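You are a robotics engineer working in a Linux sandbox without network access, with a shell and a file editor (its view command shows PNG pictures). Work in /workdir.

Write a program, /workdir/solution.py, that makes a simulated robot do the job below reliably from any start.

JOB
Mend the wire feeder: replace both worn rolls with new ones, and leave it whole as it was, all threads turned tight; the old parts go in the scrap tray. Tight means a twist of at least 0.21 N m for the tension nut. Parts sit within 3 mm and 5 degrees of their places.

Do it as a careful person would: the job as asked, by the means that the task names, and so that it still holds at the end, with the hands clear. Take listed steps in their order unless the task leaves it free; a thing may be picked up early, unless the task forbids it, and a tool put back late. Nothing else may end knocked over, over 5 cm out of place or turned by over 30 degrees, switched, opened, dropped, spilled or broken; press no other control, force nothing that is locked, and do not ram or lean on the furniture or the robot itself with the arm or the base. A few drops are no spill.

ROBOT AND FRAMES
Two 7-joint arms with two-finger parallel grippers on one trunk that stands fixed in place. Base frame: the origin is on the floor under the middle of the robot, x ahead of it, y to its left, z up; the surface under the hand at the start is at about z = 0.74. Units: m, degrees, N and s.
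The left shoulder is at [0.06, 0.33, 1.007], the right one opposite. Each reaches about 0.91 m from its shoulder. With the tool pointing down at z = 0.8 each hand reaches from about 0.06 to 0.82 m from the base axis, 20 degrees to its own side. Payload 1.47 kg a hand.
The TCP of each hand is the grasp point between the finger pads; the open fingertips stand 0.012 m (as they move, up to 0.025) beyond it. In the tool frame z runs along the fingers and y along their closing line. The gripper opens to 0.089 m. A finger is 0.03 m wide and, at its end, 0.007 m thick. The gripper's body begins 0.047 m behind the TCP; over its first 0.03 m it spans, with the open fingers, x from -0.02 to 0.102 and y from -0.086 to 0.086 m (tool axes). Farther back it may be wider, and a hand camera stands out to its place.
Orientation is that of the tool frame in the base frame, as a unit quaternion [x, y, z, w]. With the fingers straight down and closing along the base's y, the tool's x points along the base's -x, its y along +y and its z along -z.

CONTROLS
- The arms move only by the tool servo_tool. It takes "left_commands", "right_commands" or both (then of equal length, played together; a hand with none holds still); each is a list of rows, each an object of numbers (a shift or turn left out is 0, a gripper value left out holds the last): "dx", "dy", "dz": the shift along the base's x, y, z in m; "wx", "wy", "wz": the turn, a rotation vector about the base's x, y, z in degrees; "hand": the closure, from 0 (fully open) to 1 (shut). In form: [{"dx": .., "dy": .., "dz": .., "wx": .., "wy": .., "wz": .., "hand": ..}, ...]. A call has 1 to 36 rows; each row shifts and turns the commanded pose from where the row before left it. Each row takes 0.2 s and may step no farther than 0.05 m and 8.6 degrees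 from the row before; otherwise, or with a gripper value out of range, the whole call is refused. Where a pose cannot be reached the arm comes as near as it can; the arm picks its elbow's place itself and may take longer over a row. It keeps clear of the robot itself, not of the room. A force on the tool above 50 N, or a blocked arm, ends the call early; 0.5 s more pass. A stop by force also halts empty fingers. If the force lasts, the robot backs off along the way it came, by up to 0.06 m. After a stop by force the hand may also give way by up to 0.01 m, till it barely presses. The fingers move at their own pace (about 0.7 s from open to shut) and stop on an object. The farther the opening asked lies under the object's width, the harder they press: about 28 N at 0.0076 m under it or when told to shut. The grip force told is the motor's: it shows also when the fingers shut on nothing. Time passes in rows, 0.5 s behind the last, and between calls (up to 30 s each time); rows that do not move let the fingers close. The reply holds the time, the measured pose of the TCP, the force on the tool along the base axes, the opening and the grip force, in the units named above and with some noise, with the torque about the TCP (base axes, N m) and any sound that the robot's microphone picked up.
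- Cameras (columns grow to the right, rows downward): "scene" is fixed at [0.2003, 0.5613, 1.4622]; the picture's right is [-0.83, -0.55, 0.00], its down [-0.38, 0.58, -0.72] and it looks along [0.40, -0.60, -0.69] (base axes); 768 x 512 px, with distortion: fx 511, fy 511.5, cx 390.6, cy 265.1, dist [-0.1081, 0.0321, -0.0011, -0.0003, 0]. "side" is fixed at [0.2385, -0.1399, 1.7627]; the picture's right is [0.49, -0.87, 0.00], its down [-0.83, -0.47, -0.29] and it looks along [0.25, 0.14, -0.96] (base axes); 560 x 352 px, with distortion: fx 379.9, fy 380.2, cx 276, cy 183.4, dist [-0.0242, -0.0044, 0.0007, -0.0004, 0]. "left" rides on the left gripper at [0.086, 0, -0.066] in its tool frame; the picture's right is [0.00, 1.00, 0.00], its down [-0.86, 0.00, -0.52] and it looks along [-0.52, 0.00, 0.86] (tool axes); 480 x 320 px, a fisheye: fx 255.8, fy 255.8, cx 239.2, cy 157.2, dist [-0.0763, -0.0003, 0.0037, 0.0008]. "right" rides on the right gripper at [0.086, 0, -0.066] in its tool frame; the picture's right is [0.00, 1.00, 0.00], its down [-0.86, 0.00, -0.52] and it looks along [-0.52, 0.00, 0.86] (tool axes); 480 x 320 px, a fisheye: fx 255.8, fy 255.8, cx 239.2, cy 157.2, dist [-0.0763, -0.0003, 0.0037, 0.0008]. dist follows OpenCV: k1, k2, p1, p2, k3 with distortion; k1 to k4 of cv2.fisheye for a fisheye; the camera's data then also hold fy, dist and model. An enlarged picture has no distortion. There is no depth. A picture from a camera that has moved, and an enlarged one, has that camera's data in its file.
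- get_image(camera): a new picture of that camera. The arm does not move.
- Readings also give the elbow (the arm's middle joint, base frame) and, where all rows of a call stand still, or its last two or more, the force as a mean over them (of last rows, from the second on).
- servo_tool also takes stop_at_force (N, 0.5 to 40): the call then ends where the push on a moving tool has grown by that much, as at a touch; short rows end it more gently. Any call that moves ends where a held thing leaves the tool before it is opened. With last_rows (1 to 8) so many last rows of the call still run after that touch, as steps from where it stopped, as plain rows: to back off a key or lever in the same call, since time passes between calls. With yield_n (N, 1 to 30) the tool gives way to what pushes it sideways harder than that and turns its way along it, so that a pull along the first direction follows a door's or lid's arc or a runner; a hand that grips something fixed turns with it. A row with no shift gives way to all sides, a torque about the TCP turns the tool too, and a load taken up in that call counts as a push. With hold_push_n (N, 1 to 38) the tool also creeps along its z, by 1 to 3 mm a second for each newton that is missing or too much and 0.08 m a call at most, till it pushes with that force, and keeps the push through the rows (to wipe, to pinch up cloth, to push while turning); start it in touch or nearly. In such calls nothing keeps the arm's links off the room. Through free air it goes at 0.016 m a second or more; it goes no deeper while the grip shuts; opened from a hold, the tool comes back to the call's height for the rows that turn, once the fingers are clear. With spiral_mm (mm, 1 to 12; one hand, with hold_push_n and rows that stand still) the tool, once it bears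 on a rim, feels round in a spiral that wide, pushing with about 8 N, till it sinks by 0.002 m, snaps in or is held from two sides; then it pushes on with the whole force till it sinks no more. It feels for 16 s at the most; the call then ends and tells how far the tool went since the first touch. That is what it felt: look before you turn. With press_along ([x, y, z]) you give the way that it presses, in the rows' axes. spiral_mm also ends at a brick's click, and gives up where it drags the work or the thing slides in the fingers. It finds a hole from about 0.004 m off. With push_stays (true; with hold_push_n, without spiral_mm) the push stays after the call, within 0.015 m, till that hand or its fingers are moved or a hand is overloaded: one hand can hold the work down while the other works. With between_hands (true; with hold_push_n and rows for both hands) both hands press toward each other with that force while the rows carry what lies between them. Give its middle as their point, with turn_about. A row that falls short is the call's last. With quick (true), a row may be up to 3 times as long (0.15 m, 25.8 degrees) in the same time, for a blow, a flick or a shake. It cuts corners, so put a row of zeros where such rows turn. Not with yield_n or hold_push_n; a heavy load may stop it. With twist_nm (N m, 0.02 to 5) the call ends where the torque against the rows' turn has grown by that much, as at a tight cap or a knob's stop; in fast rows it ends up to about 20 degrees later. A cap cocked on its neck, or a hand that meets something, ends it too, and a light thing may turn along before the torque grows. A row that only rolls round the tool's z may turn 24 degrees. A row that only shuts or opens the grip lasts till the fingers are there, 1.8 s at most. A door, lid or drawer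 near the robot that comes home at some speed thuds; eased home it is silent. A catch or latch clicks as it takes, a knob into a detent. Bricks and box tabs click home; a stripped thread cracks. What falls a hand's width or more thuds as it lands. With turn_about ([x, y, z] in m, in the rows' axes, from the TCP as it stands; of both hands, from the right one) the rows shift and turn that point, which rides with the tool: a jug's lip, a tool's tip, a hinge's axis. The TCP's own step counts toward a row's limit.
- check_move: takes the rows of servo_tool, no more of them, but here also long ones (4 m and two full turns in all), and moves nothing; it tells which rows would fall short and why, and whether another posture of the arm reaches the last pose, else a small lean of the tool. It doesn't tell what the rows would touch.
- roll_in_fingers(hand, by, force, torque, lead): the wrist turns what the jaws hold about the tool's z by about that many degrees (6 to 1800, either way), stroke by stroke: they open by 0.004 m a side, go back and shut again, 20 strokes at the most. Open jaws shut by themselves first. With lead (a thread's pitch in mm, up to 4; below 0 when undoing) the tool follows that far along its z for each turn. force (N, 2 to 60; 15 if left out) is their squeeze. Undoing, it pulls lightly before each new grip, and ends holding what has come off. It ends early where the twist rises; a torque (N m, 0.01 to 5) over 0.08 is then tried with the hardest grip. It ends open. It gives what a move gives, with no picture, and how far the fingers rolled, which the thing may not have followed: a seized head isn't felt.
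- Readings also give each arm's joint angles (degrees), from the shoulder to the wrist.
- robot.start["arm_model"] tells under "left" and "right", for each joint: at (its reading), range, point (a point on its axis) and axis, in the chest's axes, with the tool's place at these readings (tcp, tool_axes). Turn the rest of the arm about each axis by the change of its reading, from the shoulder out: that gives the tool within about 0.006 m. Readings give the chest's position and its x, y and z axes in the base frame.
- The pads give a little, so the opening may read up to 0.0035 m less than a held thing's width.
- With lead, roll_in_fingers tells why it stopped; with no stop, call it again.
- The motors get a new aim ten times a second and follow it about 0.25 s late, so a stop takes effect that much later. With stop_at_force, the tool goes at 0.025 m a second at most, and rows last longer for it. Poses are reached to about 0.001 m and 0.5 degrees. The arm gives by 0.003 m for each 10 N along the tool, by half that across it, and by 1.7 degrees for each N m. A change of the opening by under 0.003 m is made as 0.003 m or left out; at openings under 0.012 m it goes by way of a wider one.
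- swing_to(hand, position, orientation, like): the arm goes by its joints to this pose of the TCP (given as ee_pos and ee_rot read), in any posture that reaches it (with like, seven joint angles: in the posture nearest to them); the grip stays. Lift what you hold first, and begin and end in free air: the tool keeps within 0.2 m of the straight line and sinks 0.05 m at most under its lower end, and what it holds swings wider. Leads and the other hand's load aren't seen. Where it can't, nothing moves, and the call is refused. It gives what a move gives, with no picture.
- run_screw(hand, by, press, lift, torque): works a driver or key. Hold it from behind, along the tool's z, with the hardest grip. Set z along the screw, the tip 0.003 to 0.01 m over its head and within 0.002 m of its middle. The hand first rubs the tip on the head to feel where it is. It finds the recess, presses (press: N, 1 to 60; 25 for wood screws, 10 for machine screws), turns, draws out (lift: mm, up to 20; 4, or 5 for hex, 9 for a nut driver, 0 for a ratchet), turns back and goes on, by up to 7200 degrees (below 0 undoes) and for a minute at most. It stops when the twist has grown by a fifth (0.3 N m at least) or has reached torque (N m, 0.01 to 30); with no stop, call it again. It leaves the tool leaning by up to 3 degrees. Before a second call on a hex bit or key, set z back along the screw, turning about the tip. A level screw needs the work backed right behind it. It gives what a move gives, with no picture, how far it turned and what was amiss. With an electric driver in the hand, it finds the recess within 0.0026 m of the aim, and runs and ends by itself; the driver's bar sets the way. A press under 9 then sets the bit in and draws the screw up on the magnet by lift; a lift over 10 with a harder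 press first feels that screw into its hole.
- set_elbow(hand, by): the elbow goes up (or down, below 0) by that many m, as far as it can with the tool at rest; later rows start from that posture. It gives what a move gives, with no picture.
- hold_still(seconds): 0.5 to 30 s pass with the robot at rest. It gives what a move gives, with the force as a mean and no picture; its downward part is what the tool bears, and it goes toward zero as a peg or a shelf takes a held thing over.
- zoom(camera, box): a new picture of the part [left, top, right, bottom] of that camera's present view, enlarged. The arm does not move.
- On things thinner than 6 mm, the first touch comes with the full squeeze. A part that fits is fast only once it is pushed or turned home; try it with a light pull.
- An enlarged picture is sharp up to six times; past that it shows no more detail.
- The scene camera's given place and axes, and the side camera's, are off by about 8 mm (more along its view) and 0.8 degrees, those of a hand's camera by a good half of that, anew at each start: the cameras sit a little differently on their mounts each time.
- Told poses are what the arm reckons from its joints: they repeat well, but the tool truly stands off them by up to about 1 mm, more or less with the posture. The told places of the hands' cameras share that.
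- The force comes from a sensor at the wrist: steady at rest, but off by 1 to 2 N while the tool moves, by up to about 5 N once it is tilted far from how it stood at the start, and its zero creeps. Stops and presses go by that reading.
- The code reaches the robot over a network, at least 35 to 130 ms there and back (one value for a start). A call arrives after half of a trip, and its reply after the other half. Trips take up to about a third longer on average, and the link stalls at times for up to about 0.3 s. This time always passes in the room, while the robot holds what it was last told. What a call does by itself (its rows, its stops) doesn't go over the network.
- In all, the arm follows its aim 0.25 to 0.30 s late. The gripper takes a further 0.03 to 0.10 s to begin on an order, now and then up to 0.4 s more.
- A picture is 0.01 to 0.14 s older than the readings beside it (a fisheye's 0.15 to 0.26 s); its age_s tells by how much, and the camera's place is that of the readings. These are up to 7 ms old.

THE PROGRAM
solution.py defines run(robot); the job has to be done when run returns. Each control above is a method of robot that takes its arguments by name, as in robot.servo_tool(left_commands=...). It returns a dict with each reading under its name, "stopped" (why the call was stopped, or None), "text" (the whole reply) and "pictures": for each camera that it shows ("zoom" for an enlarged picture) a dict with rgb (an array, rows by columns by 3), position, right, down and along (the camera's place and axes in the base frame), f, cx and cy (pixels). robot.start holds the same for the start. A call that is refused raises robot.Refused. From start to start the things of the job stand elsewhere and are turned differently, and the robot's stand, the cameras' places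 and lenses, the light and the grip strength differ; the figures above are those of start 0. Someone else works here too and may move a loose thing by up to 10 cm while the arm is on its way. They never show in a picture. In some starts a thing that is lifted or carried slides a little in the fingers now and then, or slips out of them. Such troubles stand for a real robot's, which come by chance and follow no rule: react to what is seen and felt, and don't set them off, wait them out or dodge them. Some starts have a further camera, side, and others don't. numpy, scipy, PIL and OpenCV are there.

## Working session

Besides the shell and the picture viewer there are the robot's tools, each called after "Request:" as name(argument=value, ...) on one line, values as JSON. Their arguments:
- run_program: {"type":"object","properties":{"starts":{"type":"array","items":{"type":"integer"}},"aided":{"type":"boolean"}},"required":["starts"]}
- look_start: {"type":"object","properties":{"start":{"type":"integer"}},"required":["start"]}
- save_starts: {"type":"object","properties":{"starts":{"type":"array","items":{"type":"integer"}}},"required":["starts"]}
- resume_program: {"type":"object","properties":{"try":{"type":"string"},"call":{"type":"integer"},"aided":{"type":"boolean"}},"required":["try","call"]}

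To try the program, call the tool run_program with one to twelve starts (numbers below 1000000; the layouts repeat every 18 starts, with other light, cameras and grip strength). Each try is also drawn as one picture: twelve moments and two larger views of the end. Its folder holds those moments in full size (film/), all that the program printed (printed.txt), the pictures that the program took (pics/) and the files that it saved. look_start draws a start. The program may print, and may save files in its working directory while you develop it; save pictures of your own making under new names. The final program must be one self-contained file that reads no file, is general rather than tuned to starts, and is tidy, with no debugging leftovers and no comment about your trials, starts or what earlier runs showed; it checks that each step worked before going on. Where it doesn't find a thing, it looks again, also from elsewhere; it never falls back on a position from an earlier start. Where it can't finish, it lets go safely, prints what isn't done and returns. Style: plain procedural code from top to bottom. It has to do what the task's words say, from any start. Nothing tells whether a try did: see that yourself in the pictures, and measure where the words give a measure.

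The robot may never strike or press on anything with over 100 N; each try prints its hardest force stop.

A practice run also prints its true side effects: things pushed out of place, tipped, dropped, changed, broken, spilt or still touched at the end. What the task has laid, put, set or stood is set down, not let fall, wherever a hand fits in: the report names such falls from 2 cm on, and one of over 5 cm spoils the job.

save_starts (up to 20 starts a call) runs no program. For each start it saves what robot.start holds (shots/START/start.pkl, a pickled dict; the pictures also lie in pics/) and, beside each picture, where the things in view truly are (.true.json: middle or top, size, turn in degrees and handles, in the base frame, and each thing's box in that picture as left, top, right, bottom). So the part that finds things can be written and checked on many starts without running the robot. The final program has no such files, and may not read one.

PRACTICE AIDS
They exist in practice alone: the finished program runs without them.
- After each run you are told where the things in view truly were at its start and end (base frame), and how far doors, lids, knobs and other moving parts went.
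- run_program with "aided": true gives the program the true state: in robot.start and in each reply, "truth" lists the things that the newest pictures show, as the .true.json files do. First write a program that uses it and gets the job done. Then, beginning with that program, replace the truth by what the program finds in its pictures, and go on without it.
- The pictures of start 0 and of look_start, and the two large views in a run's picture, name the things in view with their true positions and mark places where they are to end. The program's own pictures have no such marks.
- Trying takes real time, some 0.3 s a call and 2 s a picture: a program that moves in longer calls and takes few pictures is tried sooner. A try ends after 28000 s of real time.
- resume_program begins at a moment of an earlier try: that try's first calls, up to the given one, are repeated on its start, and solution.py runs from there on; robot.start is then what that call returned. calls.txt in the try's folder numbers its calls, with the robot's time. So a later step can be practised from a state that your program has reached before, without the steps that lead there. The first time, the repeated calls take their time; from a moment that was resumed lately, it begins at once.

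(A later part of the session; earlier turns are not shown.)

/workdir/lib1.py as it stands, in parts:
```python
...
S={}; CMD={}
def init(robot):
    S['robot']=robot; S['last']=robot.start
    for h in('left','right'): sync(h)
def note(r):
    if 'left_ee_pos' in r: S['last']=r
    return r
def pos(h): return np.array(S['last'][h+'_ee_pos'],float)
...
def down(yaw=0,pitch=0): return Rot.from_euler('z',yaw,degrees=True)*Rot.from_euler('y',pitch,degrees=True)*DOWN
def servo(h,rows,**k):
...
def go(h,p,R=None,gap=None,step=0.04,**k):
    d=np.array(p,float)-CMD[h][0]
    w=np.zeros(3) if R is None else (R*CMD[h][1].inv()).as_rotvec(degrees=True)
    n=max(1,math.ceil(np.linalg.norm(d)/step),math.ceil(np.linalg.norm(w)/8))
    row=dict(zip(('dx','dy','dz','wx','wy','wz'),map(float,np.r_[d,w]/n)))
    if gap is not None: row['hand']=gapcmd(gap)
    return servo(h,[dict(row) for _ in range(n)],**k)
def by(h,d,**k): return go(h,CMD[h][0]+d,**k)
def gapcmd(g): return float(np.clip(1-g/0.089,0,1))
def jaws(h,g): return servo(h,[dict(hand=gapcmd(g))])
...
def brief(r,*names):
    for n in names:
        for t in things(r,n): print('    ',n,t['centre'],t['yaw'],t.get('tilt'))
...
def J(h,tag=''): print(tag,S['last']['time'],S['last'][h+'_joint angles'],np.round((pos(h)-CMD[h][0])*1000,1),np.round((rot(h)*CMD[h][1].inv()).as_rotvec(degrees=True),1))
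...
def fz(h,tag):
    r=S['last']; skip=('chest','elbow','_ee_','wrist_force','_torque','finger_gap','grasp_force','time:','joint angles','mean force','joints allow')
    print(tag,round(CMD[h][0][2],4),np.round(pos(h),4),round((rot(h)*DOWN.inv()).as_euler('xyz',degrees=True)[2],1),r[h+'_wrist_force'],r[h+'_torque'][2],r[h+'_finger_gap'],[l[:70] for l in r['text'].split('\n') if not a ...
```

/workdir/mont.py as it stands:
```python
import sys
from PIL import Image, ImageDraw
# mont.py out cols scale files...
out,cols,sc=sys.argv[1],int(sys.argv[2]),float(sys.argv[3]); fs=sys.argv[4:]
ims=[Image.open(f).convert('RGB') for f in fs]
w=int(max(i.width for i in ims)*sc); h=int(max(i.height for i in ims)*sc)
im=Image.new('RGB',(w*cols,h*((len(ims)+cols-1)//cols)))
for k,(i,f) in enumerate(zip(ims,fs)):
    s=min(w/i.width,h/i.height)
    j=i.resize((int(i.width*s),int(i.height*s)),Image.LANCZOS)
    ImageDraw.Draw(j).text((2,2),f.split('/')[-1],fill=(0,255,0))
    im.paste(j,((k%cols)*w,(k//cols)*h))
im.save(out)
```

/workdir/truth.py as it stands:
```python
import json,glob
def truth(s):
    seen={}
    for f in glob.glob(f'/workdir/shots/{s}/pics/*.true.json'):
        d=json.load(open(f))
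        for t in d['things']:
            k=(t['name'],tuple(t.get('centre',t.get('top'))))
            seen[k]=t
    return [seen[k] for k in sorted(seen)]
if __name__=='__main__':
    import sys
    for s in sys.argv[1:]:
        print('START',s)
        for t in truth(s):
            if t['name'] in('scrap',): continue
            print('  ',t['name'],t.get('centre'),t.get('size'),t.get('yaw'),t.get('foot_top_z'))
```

```bash
cd /workdir; cat >> lib1.py <<'E'
def swing(h,p,R,like=None):
    r=note(S['robot'].swing_to(hand=h,position=[float(v) for v in p],orientation=[float(v) for v in R.as_quat()],like=like or S['last'][h+'_joint angles']))
    CMD[h]=(np.array(p,float),R); return r
E
cat > body.py <<'E'
def run(robot):
    init(robot)
    h='left'
    go(h,[0.565,-0.088,0.819],step=0.002,stop_at_force=6); jaws(h,0.05)
    by(h,[0,0,0.10])
    go(h,[0.562,0.269,0.92],down(),gap=0.06); J(h)
    swing(h,[0.562,0.269,0.90],down()); J(h,'swing')
    swing(h,[0.5622,0.269,0.90],down()); J(h,'swing')
    swing(h,[0.562,0.269,0.85],down()); J(h,'swing')
    for k in range(3):
        by(h,[0,0,-0.0113],step=0.004); J(h,'dn')
    jaws(h,0); J(h,'grip')
    by(h,[0,0,0.125]); J(h,'up')
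    go(h,[0.581,-0.05,0.945]); J(h)
    r=robot.get_image(camera='left'); brief(r,'pressure bridge')
    for dx,dy,a in ((0,0,0),(0.001,0,0),(-0.001,0,0),(0.002,0,0),(-0.002,0,0),(0,0.001,0),(0,-0.001,0),(0,0.002,0),(0,-0.002,0),(0,0,0.6),(0,0,-0.6),(0,0,1.2),(0,0,-1.2)):
        swing(h,[0.581+dx,-0.05+dy,0.935],down(a))
        by(h,[0,0,-0.02],step=0.002,stop_at_force=8); fz(h,f'ins {dx} {dy} {a}')
        go(h,[*CMD[h][0][:2],0.936],step=0.004)
    swing(h,[0.581,-0.05,0.935],down())
    by(h,[0,0,-0.08],step=0.003,stop_at_force=8); fz(h,f'ins')
    jaws(h,0.06); by(h,[0,0,0.05])
    r=robot.get_image(camera='left'); brief(r,'pressure bridge','tension nut')
    go(h,[0.452,0.119,0.91],gap=0.04)
    swing(h,[0.452,0.119,0.80],down())
    go(h,[0.452,0.119,0.768],step=0.005); jaws(h,0); fz(h,'grip')
    by(h,[0,0,0.14]); go(h,[0.557,0.042,0.90])
    for dx,dy in ((0,0),(0.001,0),(-0.001,0),(0.002,0),(-0.002,0),(0,0.001),(0,-0.001),(0,0.002),(0,-0.002),(0,0)):
        swing(h,[0.557+dx,0.042+dy,0.886],down(0))
        by(h,[0,0,-0.02],step=0.002,stop_at_force=5); fz(h,f'nut {dx} {dy}')
        go(h,[*CMD[h][0][:2],0.886],step=0.004)
    swing(h,[0.557,0.042,0.886],down(0))
    go(h,[0.557,0.042,0.886],down(180))
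    by(h,[0,0,-0.02],step=0.002,stop_at_force=5); fz(h,f'nut')
E
cat lib1.py body.py > solution.py; tail -1 runs/011_start0/calls.txt
```

```text
382 668.0 s servo_tool
```

Request:
resume_program(try="011_start0", call=382, aided=true)

```text
start 0: the program ran to its end; ended at 822 s after 97 calls; force stops 0; side effects: wf nut0 is still touched; picture: runs/012_start0/film.png
truly, at the start (base frame, m): new roll middle [0.434, -0.05, 0.747], turned -115.0 degrees; new roll middle [0.433, 0.267, 0.747], turned -46.0 degrees; pressure bridge middle [0.581, -0.05, 0.821], turned -90.0 degrees; roll cap middle [0.565, -0.01, 0.817], turned -90.0 degrees; roll cap middle [0.565, -0.09, 0.817], turned -90.0 degrees; tension nut middle [0.557, 0.042, 0.844], turned -90.0 degrees; tension nut middle [0.557, -0.142, 0.844], turned -90.0 degrees; worn roll middle [0.565, -0.01, 0.801], turned -90.0 degrees; worn roll middle [0.565, -0.09, 0.801], turned -90.0 degrees; scrap top [0.501, -0.328, 0.744], turned -67.0 degrees; scrap tray middle [0.501, -0.328, 0.757], turned -67.0 degrees; leaflet middle [0.838, -0.03, 0.873], turned -104.0 degrees
truly, at the end (base frame, m): new roll middle [0.434, -0.05, 0.747], turned -115.0 degrees; new roll middle [0.433, 0.267, 0.747], turned -46.0 degrees; pressure bridge middle [0.7, -0.076, 0.782], turned -100.0 degrees; roll cap middle [0.451, 0.038, 0.762], turned 41.0 degrees; roll cap middle [0.379, 0.188, 0.748], turned 146.0 degrees; tension nut middle [0.557, 0.042, 0.851], turned -8.0 degrees; tension nut middle [0.381, 0.117, 0.749], turned 175.0 degrees; worn roll middle [0.452, 0.038, 0.747], turned -180.0 degrees; worn roll middle [0.565, -0.09, 0.801], turned -90.0 degrees; scrap top [0.501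, -0.328, 0.744], turned -67.0 degrees; leaflet middle [0.851, -0.033, 0.873], turned -101.0 degrees; scrap tray middle [0.501, -0.328, 0.757], turned -67.0 degrees
changed by as much']
ins 0 0 -0.6 0.9268 [ 0.582  -0.0498  0.9268] -0.6 [1.3, 2.3, -0.8] -0.08 0.0442 ['stopped in row 9 (left hand): the force on the tool changed by as much']
ins 0 0 1.2 0.9276 [ 0.5812 -0.0501  0.9276] 1.1 [0.2, 1.0, -2.0] -0.03 0.0442 ['stopped in row 9 (left hand): the force on the tool changed by as much']
ins 0 0 -1.2 0.9266 [ 0.5817 -0.0502  0.9266] -1.4 [1.4, 0.8, -2.3] -0.09 0.0442 ['stopped in row 9 (left hand): the force on the tool changed by as much']
ins 0.9274 [ 0.581  -0.0501  0.9274] 0.1 [0.3, 0.3, -1.7] -0.01 0.0442 ['stopped in row 6 (left hand): the force on the tool changed by as much']
     pressure bridge [0.7, -0.076, 0.782] -100.0 164
     tension nut [0.452, 0.119, 0.749] 173.0 0
     tension nut [0.381, 0.117, 0.749] 175.0 0
grip 0.768 [0.4513 0.1189 0.7673] -0.0 [0.1, 0.4, 0.5] 0.0 0.0275 []
nut 0 0 0.8692 [0.5564 0.0424 0.8692] -0.1 [0.2, 0.2, 0.9] -0.01 0.0275 ['stopped in row 11 (left hand): the force on the tool changed by as muc']
nut 0.001 0 0.8808 [0.5585 0.0417 0.8808] -0.1 [0.0, 0.5, 0.8] -0.01 0.0275 ['stopped in row 6 (left hand): the force on the tool changed by as much']
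nut -0.001 0 0.8691 [0.5563 0.0423 0.8691] -0.1 [0.7, 0.7, 0.9] -0.02 0.0275 ['stopped in row 11 (left hand): the force on the tool changed by as muc']
nut 0.002 0 0.8808 [0.559  0.0413 0.8808] -0.1 [-0.2, 0.7, 1.2] -0.01 0.0275 ['stopped in row 6 (left hand): the force on the tool changed by as much']
nut -0.002 0 0.8693 [0.5562 0.0424 0.8693] 0.0 [2.9, 1.5, 1.3] -0.03 0.0275 ['stopped in row 11 (left hand): the force on the tool changed by as muc']
nut 0 0.001 0.8691 [0.5563 0.0424 0.8691] -0.1 [-0.1, 0.2, 1.0] -0.04 0.0275 ['stopped in row 11 (left hand): the force on the tool changed by as muc']
nut 0 -0.001 0.8807 [0.5569 0.041  0.8807] -0.1 [0.2, 0.4, 1.1] -0.01 0.0275 ['stopped in row 5 (left hand): the force on the tool changed by as much']
nut 0 0.002 0.8805 [0.5572 0.0438 0.8805] -0.1 [-0.1, 0.4, 1.4] -0.01 0.0275 ['stopped in row 7 (left hand): the force on the tool changed by as much']
nut 0 -0.002 0.8805 [0.5575 0.0398 0.8805] -0.1 [0.1, 0.4, 1.0] -0.01 0.0275 ['stopped in row 6 (left hand): the force on the tool changed by as much']
nut 0 0 0.8691 [0.5563 0.0424 0.8691] -0.1 [-0.3, 0.6, 0.7] 0.0 0.0275 ['stopped in row 11 (left hand): the force on the tool changed by as muc']
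nut 0.8688 [0.5568 0.0428 0.8688] -180.0 [0.1, 0.4, 1.3] 0.02 0.0275 ['stopped in row 11 (left hand): the force on the tool changed by as muc']
```

```bash
cd /workdir; D=$(ls -d runs/* | tail -1); cut -c1-150 $D/printed.txt | head -26
```

```text
 676.3 [-39.9, 13.7, 50.0, 113.6, -12.2, 57.6, -164.3] [-0.1 -0.5  0.6] [-0.2 -0.5 -0.1]
swing 677.2 [-38.5, 16.2, 48.8, 114.4, -14.7, 55.7, -162.5] [ 0.3 -0.2  0. ] [0.  0.1 0. ]
swing 678.0 [-38.6, 16.2, 48.8, 114.6, -14.7, 55.6, -162.5] [-0.2  0.5 -0.3] [0.  0.1 0. ]
swing 679.0 [-38.0, 22.4, 48.1, 117.1, -21.8, 49.8, -157.7] [ 0.6 -0.2  0.2] [0.  0.2 0. ]
dn 680.2 [-37.2, 23.8, 47.0, 117.6, -23.2, 48.3, -156.7] [ 0.5  0.  -0.7] [0.  0.2 0. ]
dn 681.4 [-36.4, 25.0, 46.0, 118.1, -24.6, 46.8, -155.8] [-0.1 -0.3 -1.1] [0.  0.2 0. ]
dn 682.6 [-35.5, 26.3, 44.9, 118.3, -26.0, 45.6, -154.9] [ 0.2  0.  -0.7] [0.  0.2 0. ]
grip 684.2 [-35.6, 26.3, 44.9, 118.3, -26.0, 45.5, -154.9] [ 0.2  0.3 -0.7] [0.  0.1 0. ]
up 685.8 [-42.2, 13.3, 52.8, 111.2, -12.0, 61.5, -164.3] [-0.4 -0.4 -1.5] [0.  0.2 0.1]
 688.8 [9.4, 44.6, 45.0, 67.4, -30.5, 79.2, -129.0] [0.9 0.1 0.7] [ 0.  -0.2  0. ]
     pressure bridge [0.582, -0.05, 0.906] -90.0 0
ins 0 0 0 0.915 [ 0.5808 -0.0503  0.9151] -0.0 [-0.1, 0.3, -3.6] 0.0 0.0442 []
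ins 0.001 0 0 0.915 [ 0.5819 -0.0496  0.9151] 0.1 [0.0, 0.2, -3.5] 0.0 0.0442 []
ins -0.001 0 0 0.915 [ 0.5801 -0.0499  0.9154] 0.0 [-0.1, 0.1, -3.4] 0.0 0.0442 []
ins 0.002 0 0 0.9272 [ 0.5827 -0.0502  0.9272] 0.0 [-0.9, 0.3, -3.5] -0.1 0.0442 ['stopped in row 8 (left hand): the force on the tool changed by as m
ins -0.002 0 0 0.9288 [ 0.5793 -0.0499  0.9288] 0.1 [0.4, -0.2, -2.3] 0.0 0.0442 ['stopped in row 8 (left hand): the force on the tool changed by as m
ins 0 0.001 0 0.915 [ 0.5811 -0.0493  0.9148] 0.0 [-0.1, 0.3, -3.4] -0.01 0.0442 []
ins 0 -0.001 0 0.915 [ 0.5811 -0.0506  0.9154] 0.0 [0.4, 1.1, -3.1] 0.01 0.0442 []
ins 0 0.002 0 0.915 [ 0.5809 -0.0489  0.9141] 0.0 [1.0, -1.5, -4.4] -0.05 0.0442 []
ins 0 -0.002 0 0.9287 [ 0.5816 -0.0522  0.9287] 0.0 [0.0, 0.3, -0.7] 0.01 0.0442 ['stopped in row 8 (left hand): the force on the tool changed by as m
ins 0 0 0.6 0.9268 [ 0.5809 -0.0498  0.9268] 0.3 [1.9, 0.1, -3.0] 0.04 0.0442 ['stopped in row 9 (left hand): the force on the tool changed by as much
ins 0 0 -0.6 0.9268 [ 0.582  -0.0498  0.9268] -0.6 [1.3, 2.3, -0.8] -0.08 0.0442 ['stopped in row 9 (left hand): the force on the tool changed by as m
ins 0 0 1.2 0.9276 [ 0.5812 -0.0501  0.9276] 1.1 [0.2, 1.0, -2.0] -0.03 0.0442 ['stopped in row 9 (left hand): the force on the tool changed by as muc
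ins 0 0 -1.2 0.9266 [ 0.5817 -0.0502  0.9266] -1.4 [1.4, 0.8, -2.3] -0.09 0.0442 ['stopped in row 9 (left hand): the force on the tool changed by as m
ins 0.9274 [ 0.581  -0.0501  0.9274] 0.1 [0.3, 0.3, -1.7] -0.01 0.0442 ['stopped in row 6 (left hand): the force on the tool changed by as much']
     pressure bridge [0.7, -0.076, 0.782] -100.0 164
```

```bash
cd /workdir; cat > body.py <<'E'
def run(robot):
    init(robot)
    h='left'
    by(h,[0,0,-0.06],step=0.003,stop_at_force=5); fz(h,f'ins')
    jaws(h,0.06); by(h,[0,0,0.05])
    r=robot.get_image(camera='left'); brief(r,'pressure bridge','tension nut')
    go(h,[0.452,0.119,0.91],gap=0.04)
    swing(h,[0.452,0.119,0.80],down(),[25,10,0,130,0,40,-150])
    go(h,[0.452,0.119,0.768],step=0.005); jaws(h,0); fz(h,'grip')
    by(h,[0,0,0.14]); go(h,[0.557,0.042,0.90])
    go(h,[0.557,0.042,0.886],down(180))
    swing(h,[0.5567,0.0426,0.886],down(180))
    by(h,[0,0,-0.02],step=0.002,stop_at_force=3); fz(h,f'nut')
    for k in range(16):
        rows=[dict(hand=1.0)]+[dict(wz=-15,dz=-0.00125*15/360)]*12
        r=servo(h,rows,twist_nm=0.12); fz(h,f'turn {k}')
        if r['stopped']: break
        servo(h,[dict(hand=gapcmd(0.038))]+[dict(wz=20)]*9)
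    r=robot.get_image(camera='left'); brief(r,'tension nut')
    for k in range(24):
        r=servo(h,[dict(wz=-1.0)]*(2 if k<14 else 6)); fz(h,f'tight')
    r=robot.get_image(camera='left'); brief(r,'tension nut')
E
cat lib1.py body.py > solution.py; sed -n '392,402p' runs/012_start0/calls.txt
```

```text
392 682.6 s servo_tool
393 684.2 s servo_tool
394 685.8 s servo_tool
395 688.8 s servo_tool
396 688.8 s get_image
397 690.5 s swing_to
398 693.3 s servo_tool
399 695.2 s servo_tool
400 696.0 s swing_to
401 698.8 s servo_tool
402 700.6 s servo_tool
```

Request:
resume_program(try="012_start0", call=398, aided=true)

```text
start 0: the program ran to its end; ended at 814 s after 60 calls; force stops 0; side effects: wf bridge is still touched; wf nut0 is still touched; picture: runs/013_start0/film.png
truly, at the start (base frame, m): new roll middle [0.434, -0.05, 0.747], turned -115.0 degrees; new roll middle [0.433, 0.267, 0.747], turned -46.0 degrees; pressure bridge middle [0.581, -0.05, 0.821], turned -90.0 degrees; roll cap middle [0.565, -0.01, 0.817], turned -90.0 degrees; roll cap middle [0.565, -0.09, 0.817], turned -90.0 degrees; tension nut middle [0.557, 0.042, 0.844], turned -90.0 degrees; tension nut middle [0.557, -0.142, 0.844], turned -90.0 degrees; worn roll middle [0.565, -0.01, 0.801], turned -90.0 degrees; worn roll middle [0.565, -0.09, 0.801], turned -90.0 degrees; scrap top [0.501, -0.328, 0.744], turned -67.0 degrees; scrap tray middle [0.501, -0.328, 0.757], turned -67.0 degrees; leaflet middle [0.838, -0.03, 0.873], turned -104.0 degrees
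truly, at the end (base frame, m): new roll middle [0.434, -0.05, 0.747], turned -115.0 degrees; new roll middle [0.433, 0.267, 0.747], turned -46.0 degrees; pressure bridge middle [0.581, -0.05, 0.821], turned -90.0 degrees; roll cap middle [0.451, 0.038, 0.762], turned 41.0 degrees; roll cap middle [0.379, 0.188, 0.748], turned 146.0 degrees; tension nut middle [0.557, 0.042, 0.845], turned -162.0 degrees; tension nut middle [0.381, 0.117, 0.749], turned 175.0 degrees; worn roll middle [0.452, 0.038, 0.747], turned -180.0 degrees; worn roll middle [0.566, -0.09, 0.801], turned -90.0 degrees; scrap top [0.501, -0.328, 0.744], turned -67.0 degrees; leaflet middle [0.838, -0.03, 0.873], turned -104.0 degrees; scrap tray middle [0.501, -0.328, 0.757], turned -67.0 degrees
68 0.0426 0.8643] 0.0 [-0.5, 1.0, 2.7] -0.01 0.0275 []
turn 5 0.8663 [0.5567 0.0424 0.8632] 0.0 [0.4, 0.8, 0.9] 0.02 0.0275 []
turn 6 0.8656 [0.5565 0.0424 0.8616] 0.1 [0.0, 0.5, 0.3] 0.02 0.0275 []
turn 7 0.865 [0.5569 0.0424 0.8609] -0.1 [0.4, 0.5, 0.6] -0.01 0.0275 []
turn 8 0.8644 [0.5572 0.0425 0.8592] -0.1 [0.8, 1.2, 0.6] -0.03 0.0275 []
turn 9 0.8638 [0.5568 0.0425 0.859 ] -0.3 [0.1, 1.0, 3.2] 0.02 0.0272 []
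turn 10 0.8592 [0.5566 0.043  0.8592] 118.8 [-1.1, 0.9, 2.0] -0.02 0.0272 ['stopped in row 7 (left hand): the torque grew by the amount asked; the']
     tension nut [0.557, 0.042, 0.845] -73.0 0
     tension nut [0.381, 0.117, 0.749] 175.0 0
tight 0.8592 [0.5566 0.043  0.8592] 116.8 [-0.2, 0.6, 1.1] 0.0 0.0272 []
tight 0.8592 [0.5566 0.043  0.8592] 114.7 [-0.1, 0.3, 0.7] 0.02 0.0272 []
tight 0.8592 [0.5566 0.043  0.8592] 112.8 [-0.4, 0.4, 0.9] 0.01 0.0272 []
tight 0.8592 [0.5567 0.043  0.8592] 110.9 [-1.4, 0.6, 1.6] 0.06 0.0272 []
tight 0.8592 [0.5567 0.043  0.8592] 109.1 [0.1, 0.5, 0.8] 0.04 0.0272 []
tight 0.8592 [0.5567 0.043  0.8592] 107.0 [0.2, 0.4, 0.8] 0.09 0.0272 []
tight 0.8592 [0.5567 0.043  0.8591] 105.0 [0.5, 0.4, 0.8] 0.05 0.0272 []
tight 0.8592 [0.5567 0.043  0.8591] 103.1 [-0.1, 0.4, 0.8] 0.05 0.0272 []
tight 0.8592 [0.5567 0.043  0.8591] 100.9 [-0.5, 0.2, 0.8] 0.06 0.0272 []
tight 0.8592 [0.5567 0.043  0.8591] 99.0 [-0.2, 0.2, 0.7] 0.05 0.0272 []
tight 0.8592 [0.5567 0.043  0.8591] 97.1 [-0.4, 0.8, 1.2] 0.1 0.0272 []
tight 0.8592 [0.5568 0.043  0.8591] 94.9 [0.2, 1.0, 0.8] 0.04 0.0272 []
tight 0.8592 [0.5568 0.043  0.8591] 93.1 [0.1, 0.3, 0.6] 0.04 0.0272 []
tight 0.8592 [0.5568 0.043  0.8591] 91.0 [-0.4, 0.1, 1.1] 0.05 0.0272 []
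tight 0.8592 [0.5568 0.043  0.8591] 84.9 [0.6, 0.1, 0.3] 0.05 0.0272 []
tight 0.8592 [0.5569 0.043  0.8591] 79.0 [-0.1, 0.5, 0.8] 0.06 0.0272 []
tight 0.8592 [0.5569 0.043  0.8591] 73.0 [0.1, 0.4, 0.8] 0.06 0.0272 []
tight 0.8592 [0.5569 0.043  0.859 ] 67.0 [0.1, 0.3, 0.8] 0.07 0.0272 []
tight 0.8592 [0.557 0.043 0.859] 60.8 [0.4, 0.2, 0.7] 0.03 0.0272 []
tight 0.8592 [0.557 0.043 0.859] 55.0 [-1.0, 1.2, 0.8] 0.08 0.0272 []
tight 0.8592 [0.5571 0.043  0.859 ] 49.0 [-1.0, 1.3, 0.5] 0.1 0.0272 []
tight 0.8592 [0.5571 0.0429 0.859 ] 43.2 [-1.2, 1.3, 0.6] 0.07 0.0272 []
tight 0.8592 [0.557  0.0429 0.8591] 37.0 [0.1, 0.4, 0.7] 0.05 0.0272 []
tight 0.8592 [0.5571 0.0429 0.8591] 30.9 [0.9, -0.6, -0.4] 0.04 0.0272 []
     tension nut [0.557, 0.042, 0.845] -162.0 0
     tension nut [0.381, 0.117, 0.749] 175.0 0
```

```bash
cd /workdir; D=$(ls -d runs/* | tail -1); cut -c1-150 $D/printed.txt | head -24
```

```text
ins 0.903 [ 0.5817 -0.0502  0.903 ] -0.0 [-0.4, 0.0, -1.4] 0.02 0.0442 ['stopped in row 7 (left hand): the force on the tool changed by as much']
     pressure bridge [0.581, -0.05, 0.821] -90.0 0
     tension nut [0.452, 0.119, 0.749] 173.0 0
     tension nut [0.381, 0.117, 0.749] 175.0 0
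grip 0.768 [0.4517 0.1187 0.7676] 0.1 [-0.1, 0.2, 0.2] 0.0 0.0275 []
nut 0.87 [0.5566 0.0427 0.87  ] -180.0 [-0.1, 0.7, 0.4] -0.01 0.0275 ['stopped in row 11 (left hand): the force on the tool changed by as muc']
turn 0 0.8694 [0.5567 0.0424 0.8691] -0.1 [-0.1, 0.6, 0.3] 0.0 0.0275 []
turn 1 0.8688 [0.5571 0.0425 0.868 ] 0.0 [0.2, 0.5, 0.4] -0.01 0.0275 []
turn 2 0.8681 [0.5568 0.0425 0.8665] 0.0 [0.2, 0.7, 0.5] -0.01 0.0275 []
turn 3 0.8675 [0.5568 0.0425 0.8653] -0.2 [-0.1, 0.6, 0.5] 0.01 0.0275 []
turn 4 0.8669 [0.5568 0.0426 0.8643] 0.0 [-0.5, 1.0, 2.7] -0.01 0.0275 []
turn 5 0.8663 [0.5567 0.0424 0.8632] 0.0 [0.4, 0.8, 0.9] 0.02 0.0275 []
turn 6 0.8656 [0.5565 0.0424 0.8616] 0.1 [0.0, 0.5, 0.3] 0.02 0.0275 []
turn 7 0.865 [0.5569 0.0424 0.8609] -0.1 [0.4, 0.5, 0.6] -0.01 0.0275 []
turn 8 0.8644 [0.5572 0.0425 0.8592] -0.1 [0.8, 1.2, 0.6] -0.03 0.0275 []
turn 9 0.8638 [0.5568 0.0425 0.859 ] -0.3 [0.1, 1.0, 3.2] 0.02 0.0272 []
turn 10 0.8592 [0.5566 0.043  0.8592] 118.8 [-1.1, 0.9, 2.0] -0.02 0.0272 ['stopped in row 7 (left hand): the torque grew by the amount asked; the']
     tension nut [0.557, 0.042, 0.845] -73.0 0
     tension nut [0.381, 0.117, 0.749] 175.0 0
tight 0.8592 [0.5566 0.043  0.8592] 116.8 [-0.2, 0.6, 1.1] 0.0 0.0272 []
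tight 0.8592 [0.5566 0.043  0.8592] 114.7 [-0.1, 0.3, 0.7] 0.02 0.0272 []
tight 0.8592 [0.5566 0.043  0.8592] 112.8 [-0.4, 0.4, 0.9] 0.01 0.0272 []
tight 0.8592 [0.5567 0.043  0.8592] 110.9 [-1.4, 0.6, 1.6] 0.06 0.0272 []
tight 0.8592 [0.5567 0.043  0.8592] 109.1 [0.1, 0.5, 0.8] 0.04 0.0272 []
```

```bash
cd /workdir; cat > body.py <<'E'
def fix(h):
    p,R=CMD[h]; e=pos(h)-p
    CMD[h]=(p+e-np.clip(e,-0.0005,0.0005),R)
def run(robot):
    init(robot)
    h='left'
    for k in range(12):
        by(h,[0,0,-0.005],step=0.0025); r=S['last']; print(np.round(pos(h),4),r['left_wrist_force'],r['left_torque'])
    jaws(h,0.06); by(h,[0,0,0.05])
    go(h,[0.452,0.119,0.91],gap=0.04)
    swing(h,[0.452,0.119,0.80],down(),[25,10,0,130,0,40,-150])
    go(h,[0.452,0.119,0.769],step=0.005); jaws(h,0); fz(h,'grip')
    by(h,[0,0,0.14]); go(h,[0.557,0.042,0.90])
    go(h,[0.557,0.042,0.886],down(180))
    swing(h,[0.5567,0.0426,0.886],down(180))
    by(h,[0,0,-0.02],step=0.002,stop_at_force=3); fz(h,f'nut')
    z=pos(h)[2]
    for k in range(16):
        rows=[dict(hand=1.0)]+[dict(wz=-15,dz=-0.00125*15/360)]*12
        r=servo(h,rows,twist_nm=0.15); fz(h,f'turn {k}')
        if r['stopped']: break
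        z-=0.000625
        servo(h,[dict(hand=gapcmd(0.038))]+[dict(wz=20)]*9); e=pos(h)[2]-CMD[h][0][2]; fix(h)
        go(h,[0.5567,0.0426,z]); print('      back',round(e,4),round(pos(h)[2]-z,4))
    r=robot.get_image(camera='left'); brief(r,'tension nut')
    for k in range(24):
        r=servo(h,[dict(wz=-1.0)]*(2 if k<10 else 6)); fz(h,f'tight')
    r=robot.get_image(camera='left'); brief(r,'tension nut')
E
cat lib1.py body.py > solution.py
```

```text
(no output)
```

Request:
resume_program(try="012_start0", call=398, aided=true)

```text
start 0: the program ran to its end; ended at 858 s after 89 calls; force stops 0; side effects: wf nut0 is still touched; picture: runs/014_start0/film.png
truly, at the start (base frame, m): new roll middle [0.434, -0.05, 0.747], turned -115.0 degrees; new roll middle [0.433, 0.267, 0.747], turned -46.0 degrees; pressure bridge middle [0.581, -0.05, 0.821], turned -90.0 degrees; roll cap middle [0.565, -0.01, 0.817], turned -90.0 degrees; roll cap middle [0.565, -0.09, 0.817], turned -90.0 degrees; tension nut middle [0.557, 0.042, 0.844], turned -90.0 degrees; tension nut middle [0.557, -0.142, 0.844], turned -90.0 degrees; worn roll middle [0.565, -0.01, 0.801], turned -90.0 degrees; worn roll middle [0.565, -0.09, 0.801], turned -90.0 degrees; scrap top [0.501, -0.328, 0.744], turned -67.0 degrees; scrap tray middle [0.501, -0.328, 0.757], turned -67.0 degrees; leaflet middle [0.838, -0.03, 0.873], turned -104.0 degrees
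truly, at the end (base frame, m): new roll middle [0.434, -0.05, 0.747], turned -115.0 degrees; new roll middle [0.433, 0.267, 0.747], turned -46.0 degrees; pressure bridge middle [0.581, -0.051, 0.822], turned -90.0 degrees; roll cap middle [0.451, 0.038, 0.762], turned 41.0 degrees; roll cap middle [0.379, 0.188, 0.748], turned 146.0 degrees; tension nut middle [0.557, 0.042, 0.844], turned 139.0 degrees; tension nut middle [0.381, 0.117, 0.749], turned 175.0 degrees; worn roll middle [0.452, 0.038, 0.747], turned -180.0 degrees; worn roll middle [0.566, -0.09, 0.801], turned -90.0 degrees; scrap top [0.501, -0.328, 0.744], turned -67.0 degrees; leaflet middle [0.838, -0.03, 0.873], turned -104.0 degrees; scrap tray middle [0.501, -0.328, 0.757], turned -67.0 degrees
0007
turn 9 0.8755 [0.5566 0.0424 0.8746] -0.1 [-2.3, -0.8, 0.8] 0.02 0.0272 []
      back -0.001 -0.0011
turn 10 0.8748 [0.5567 0.0425 0.8744] 0.1 [-0.5, 1.1, 3.0] 0.0 0.0272 []
      back -0.0013 0.0001
turn 11 0.8742 [0.5561 0.0427 0.874 ] -0.3 [-2.8, 0.4, 3.1] 0.01 0.0272 []
      back -0.0011 0.0001
turn 12 0.8736 [0.5561 0.0427 0.8736] -0.1 [-2.7, 0.2, 4.0] 0.11 0.0272 []
      back -0.0015 0.0
turn 13 0.8736 [0.5565 0.0425 0.8736] 174.2 [0.6, 0.7, 0.8] -0.13 0.0272 ['stopped in row 3 (left hand): the torque grew by the amount asked; the']
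     tension nut [0.557, 0.042, 0.844] 160.0 0
     tension nut [0.381, 0.117, 0.749] 175.0 0
tight 0.8736 [0.5565 0.0425 0.8735] 172.7 [-0.4, 0.1, 1.0] 0.16 0.0272 []
tight 0.8736 [0.5566 0.0425 0.8735] 170.6 [-0.4, 0.0, 0.8] 0.13 0.0272 []
tight 0.8736 [0.5566 0.0425 0.8735] 168.6 [0.6, 0.1, 0.8] 0.14 0.0272 []
tight 0.8736 [0.5565 0.0424 0.8735] 166.7 [0.2, 0.4, 0.8] 0.22 0.0272 []
tight 0.8736 [0.5566 0.0424 0.8735] 164.9 [0.2, 0.1, 1.0] 0.19 0.0272 []
tight 0.8736 [0.5566 0.0424 0.8735] 162.9 [-0.1, -0.1, 0.9] 0.26 0.0272 []
tight 0.8736 [0.5567 0.0424 0.8735] 160.9 [0.0, 0.0, 0.7] 0.29 0.0272 []
tight 0.8736 [0.5568 0.0424 0.8735] 158.9 [0.2, 0.0, 0.9] 0.33 0.0272 []
tight 0.8736 [0.5568 0.0423 0.8735] 156.9 [0.5, 1.1, 0.9] 0.4 0.0272 []
tight 0.8736 [0.5568 0.0423 0.8735] 155.0 [-0.3, 0.0, 0.9] 0.45 0.0272 []
tight 0.8736 [0.5567 0.0423 0.8734] 148.9 [-0.1, -0.3, 1.1] 0.38 0.0275 []
tight 0.8736 [0.5567 0.0423 0.8734] 142.9 [0.0, 0.0, 0.8] 0.22 0.0282 []
tight 0.8736 [0.5567 0.0422 0.8734] 136.6 [0.0, 0.2, 1.0] 0.2 0.0282 []
tight 0.8736 [0.5567 0.0421 0.8734] 130.5 [0.4, 0.4, 0.8] 0.09 0.0272 []
tight 0.8736 [0.5567 0.0421 0.8734] 125.0 [-0.5, 0.2, 0.9] 0.32 0.0272 []
tight 0.8736 [0.557  0.042  0.8732] 118.7 [-0.2, 0.5, 0.6] 0.38 0.0275 []
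tight 0.8736 [0.5568 0.0423 0.8732] 112.7 [-0.4, 0.2, 0.8] 0.28 0.0282 []
tight 0.8736 [0.5568 0.0423 0.8732] 106.6 [0.0, 0.3, 0.6] 0.21 0.0282 []
tight 0.8736 [0.5568 0.0425 0.8732] 100.7 [-0.6, 0.3, 0.8] 0.13 0.0275 []
tight 0.8736 [0.5568 0.0423 0.8732] 94.9 [-1.0, 0.8, 1.5] 0.27 0.0269 []
tight 0.8736 [0.5568 0.0428 0.8732] 89.0 [0.7, -0.3, 0.5] 0.4 0.0275 []
tight 0.8736 [0.5567 0.043  0.8732] 82.6 [-0.2, 0.6, 1.0] 0.34 0.0282 []
tight 0.8736 [0.5568 0.0431 0.8732] 76.8 [-0.7, 0.6, 1.6] 0.23 0.0282 []
tight 0.8736 [0.5568 0.0431 0.8732] 70.5 [-0.2, 0.5, 0.9] 0.18 0.0275 []
     tension nut [0.557, 0.042, 0.844] 139.0 0
     tension nut [0.381, 0.117, 0.749] 175.0 0
```

```bash
cd /workdir; D=$(ls -d runs/* | tail -1); cut -c1-150 $D/printed.txt | head -40
```

```text
[ 0.5809 -0.0503  0.9099] [-0.1, 0.1, -3.5] [-0.02, -0.02, -0.01]
[ 0.5811 -0.0504  0.9049] [0.0, 0.3, -3.4] [-0.05, -0.01, 0.0]
[ 0.5809 -0.05    0.8997] [0.0, 0.4, -3.5] [-0.06, 0.0, 0.0]
[ 0.5812 -0.05    0.8948] [0.1, 0.3, -3.4] [-0.05, 0.01, 0.0]
[ 0.5813 -0.0499  0.8897] [-0.1, 0.2, -3.6] [-0.03, -0.02, 0.0]
[ 0.5814 -0.0497  0.8848] [0.0, 0.2, -3.6] [-0.03, -0.01, 0.0]
[ 0.5806 -0.0501  0.8794] [-0.1, 0.3, -3.5] [-0.06, -0.01, 0.0]
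[ 0.5805 -0.0499  0.8743] [0.0, 0.2, -3.7] [-0.01, -0.01, 0.0]
[ 0.5807 -0.05    0.8693] [0.0, 0.2, -3.3] [-0.04, 0.0, 0.0]
[ 0.5809 -0.0502  0.8644] [-0.1, 0.3, -3.5] [-0.05, -0.02, 0.0]
[ 0.5813 -0.0501  0.8611] [0.1, 1.2, 0.4] [-0.35, 0.1, -0.02]
[ 0.5812 -0.0503  0.861 ] [-3.4, 3.5, 9.7] [0.36, 0.17, 0.05]
grip 0.769 [0.4522 0.1191 0.769 ] 0.0 [-0.1, 0.3, 0.5] -0.01 0.0275 []
nut 0.8817 [0.5565 0.0427 0.8817] -180.0 [-0.6, 0.5, 0.3] -0.01 0.0275 ['stopped in row 5 (left hand): the force on the tool changed by as much']
turn 0 0.8811 [0.5567 0.0428 0.8805] 0.3 [0.1, 0.5, 0.1] -0.01 0.0275 []
      back -0.0005 -0.0005
turn 1 0.8805 [0.5566 0.0424 0.8799] 0.1 [0.2, 0.4, 0.4] 0.01 0.0275 []
      back -0.0011 0.0
turn 2 0.8798 [0.5563 0.0424 0.8799] 0.0 [-0.1, 0.7, 3.3] 0.02 0.0275 []
      back -0.0009 -0.0007
turn 3 0.8792 [0.5566 0.0424 0.8787] 0.2 [-0.1, 0.4, 0.6] 0.01 0.0275 []
      back -0.0009 -0.001
turn 4 0.8786 [0.557  0.0425 0.8775] -0.1 [0.2, 0.0, 0.5] 0.0 0.0275 []
      back -0.0014 -0.0001
turn 5 0.878 [0.5561 0.0424 0.8777] -0.2 [-2.4, 0.0, 2.9] 0.02 0.0275 []
      back -0.0009 -0.0007
turn 6 0.8773 [0.5563 0.0427 0.8767] -0.2 [-2.4, 0.8, 2.4] 0.02 0.0275 []
      back -0.0013 -0.0001
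turn 7 0.8767 [0.5563 0.0426 0.8767] -0.2 [-2.1, 0.4, 3.3] -0.01 0.0272 []
      back -0.0014 -0.0001
turn 8 0.8761 [0.5561 0.0427 0.8761] -0.1 [-1.7, -0.1, 0.9] 0.01 0.0272 []
      back -0.0006 -0.0007
turn 9 0.8755 [0.5566 0.0424 0.8746] -0.1 [-2.3, -0.8, 0.8] 0.02 0.0272 []
      back -0.001 -0.0011
turn 10 0.8748 [0.5567 0.0425 0.8744] 0.1 [-0.5, 1.1, 3.0] 0.0 0.0272 []
      back -0.0013 0.0001
turn 11 0.8742 [0.5561 0.0427 0.874 ] -0.3 [-2.8, 0.4, 3.1] 0.01 0.0272 []
      back -0.0011 0.0001
turn 12 0.8736 [0.5561 0.0427 0.8736] -0.1 [-2.7, 0.2, 4.0] 0.11 0.0272 []
      back -0.0015 0.0
```

```bash
cd /workdir; df -h . | tail -1
python3 -c "
from PIL import Image
import pickle
im=Image.new('RGB',(400*4,267*4))
for i,s in enumerate((1,3,6,8,10,12,14,15)):
    d=pickle.load(open(f'shots/{s}/start.pkl','rb'))
    for j,c in enumerate(('right','left')):
        im.paste(Image.fromarray(d['pictures'][c]['rgb']).resize((400,267)),(((i%2)*2+j)*400,(i//2)*267))
im.save('/tmp/a.png')"
```

```text
/dev/vda        252G  1.5G   80G   2% /
```

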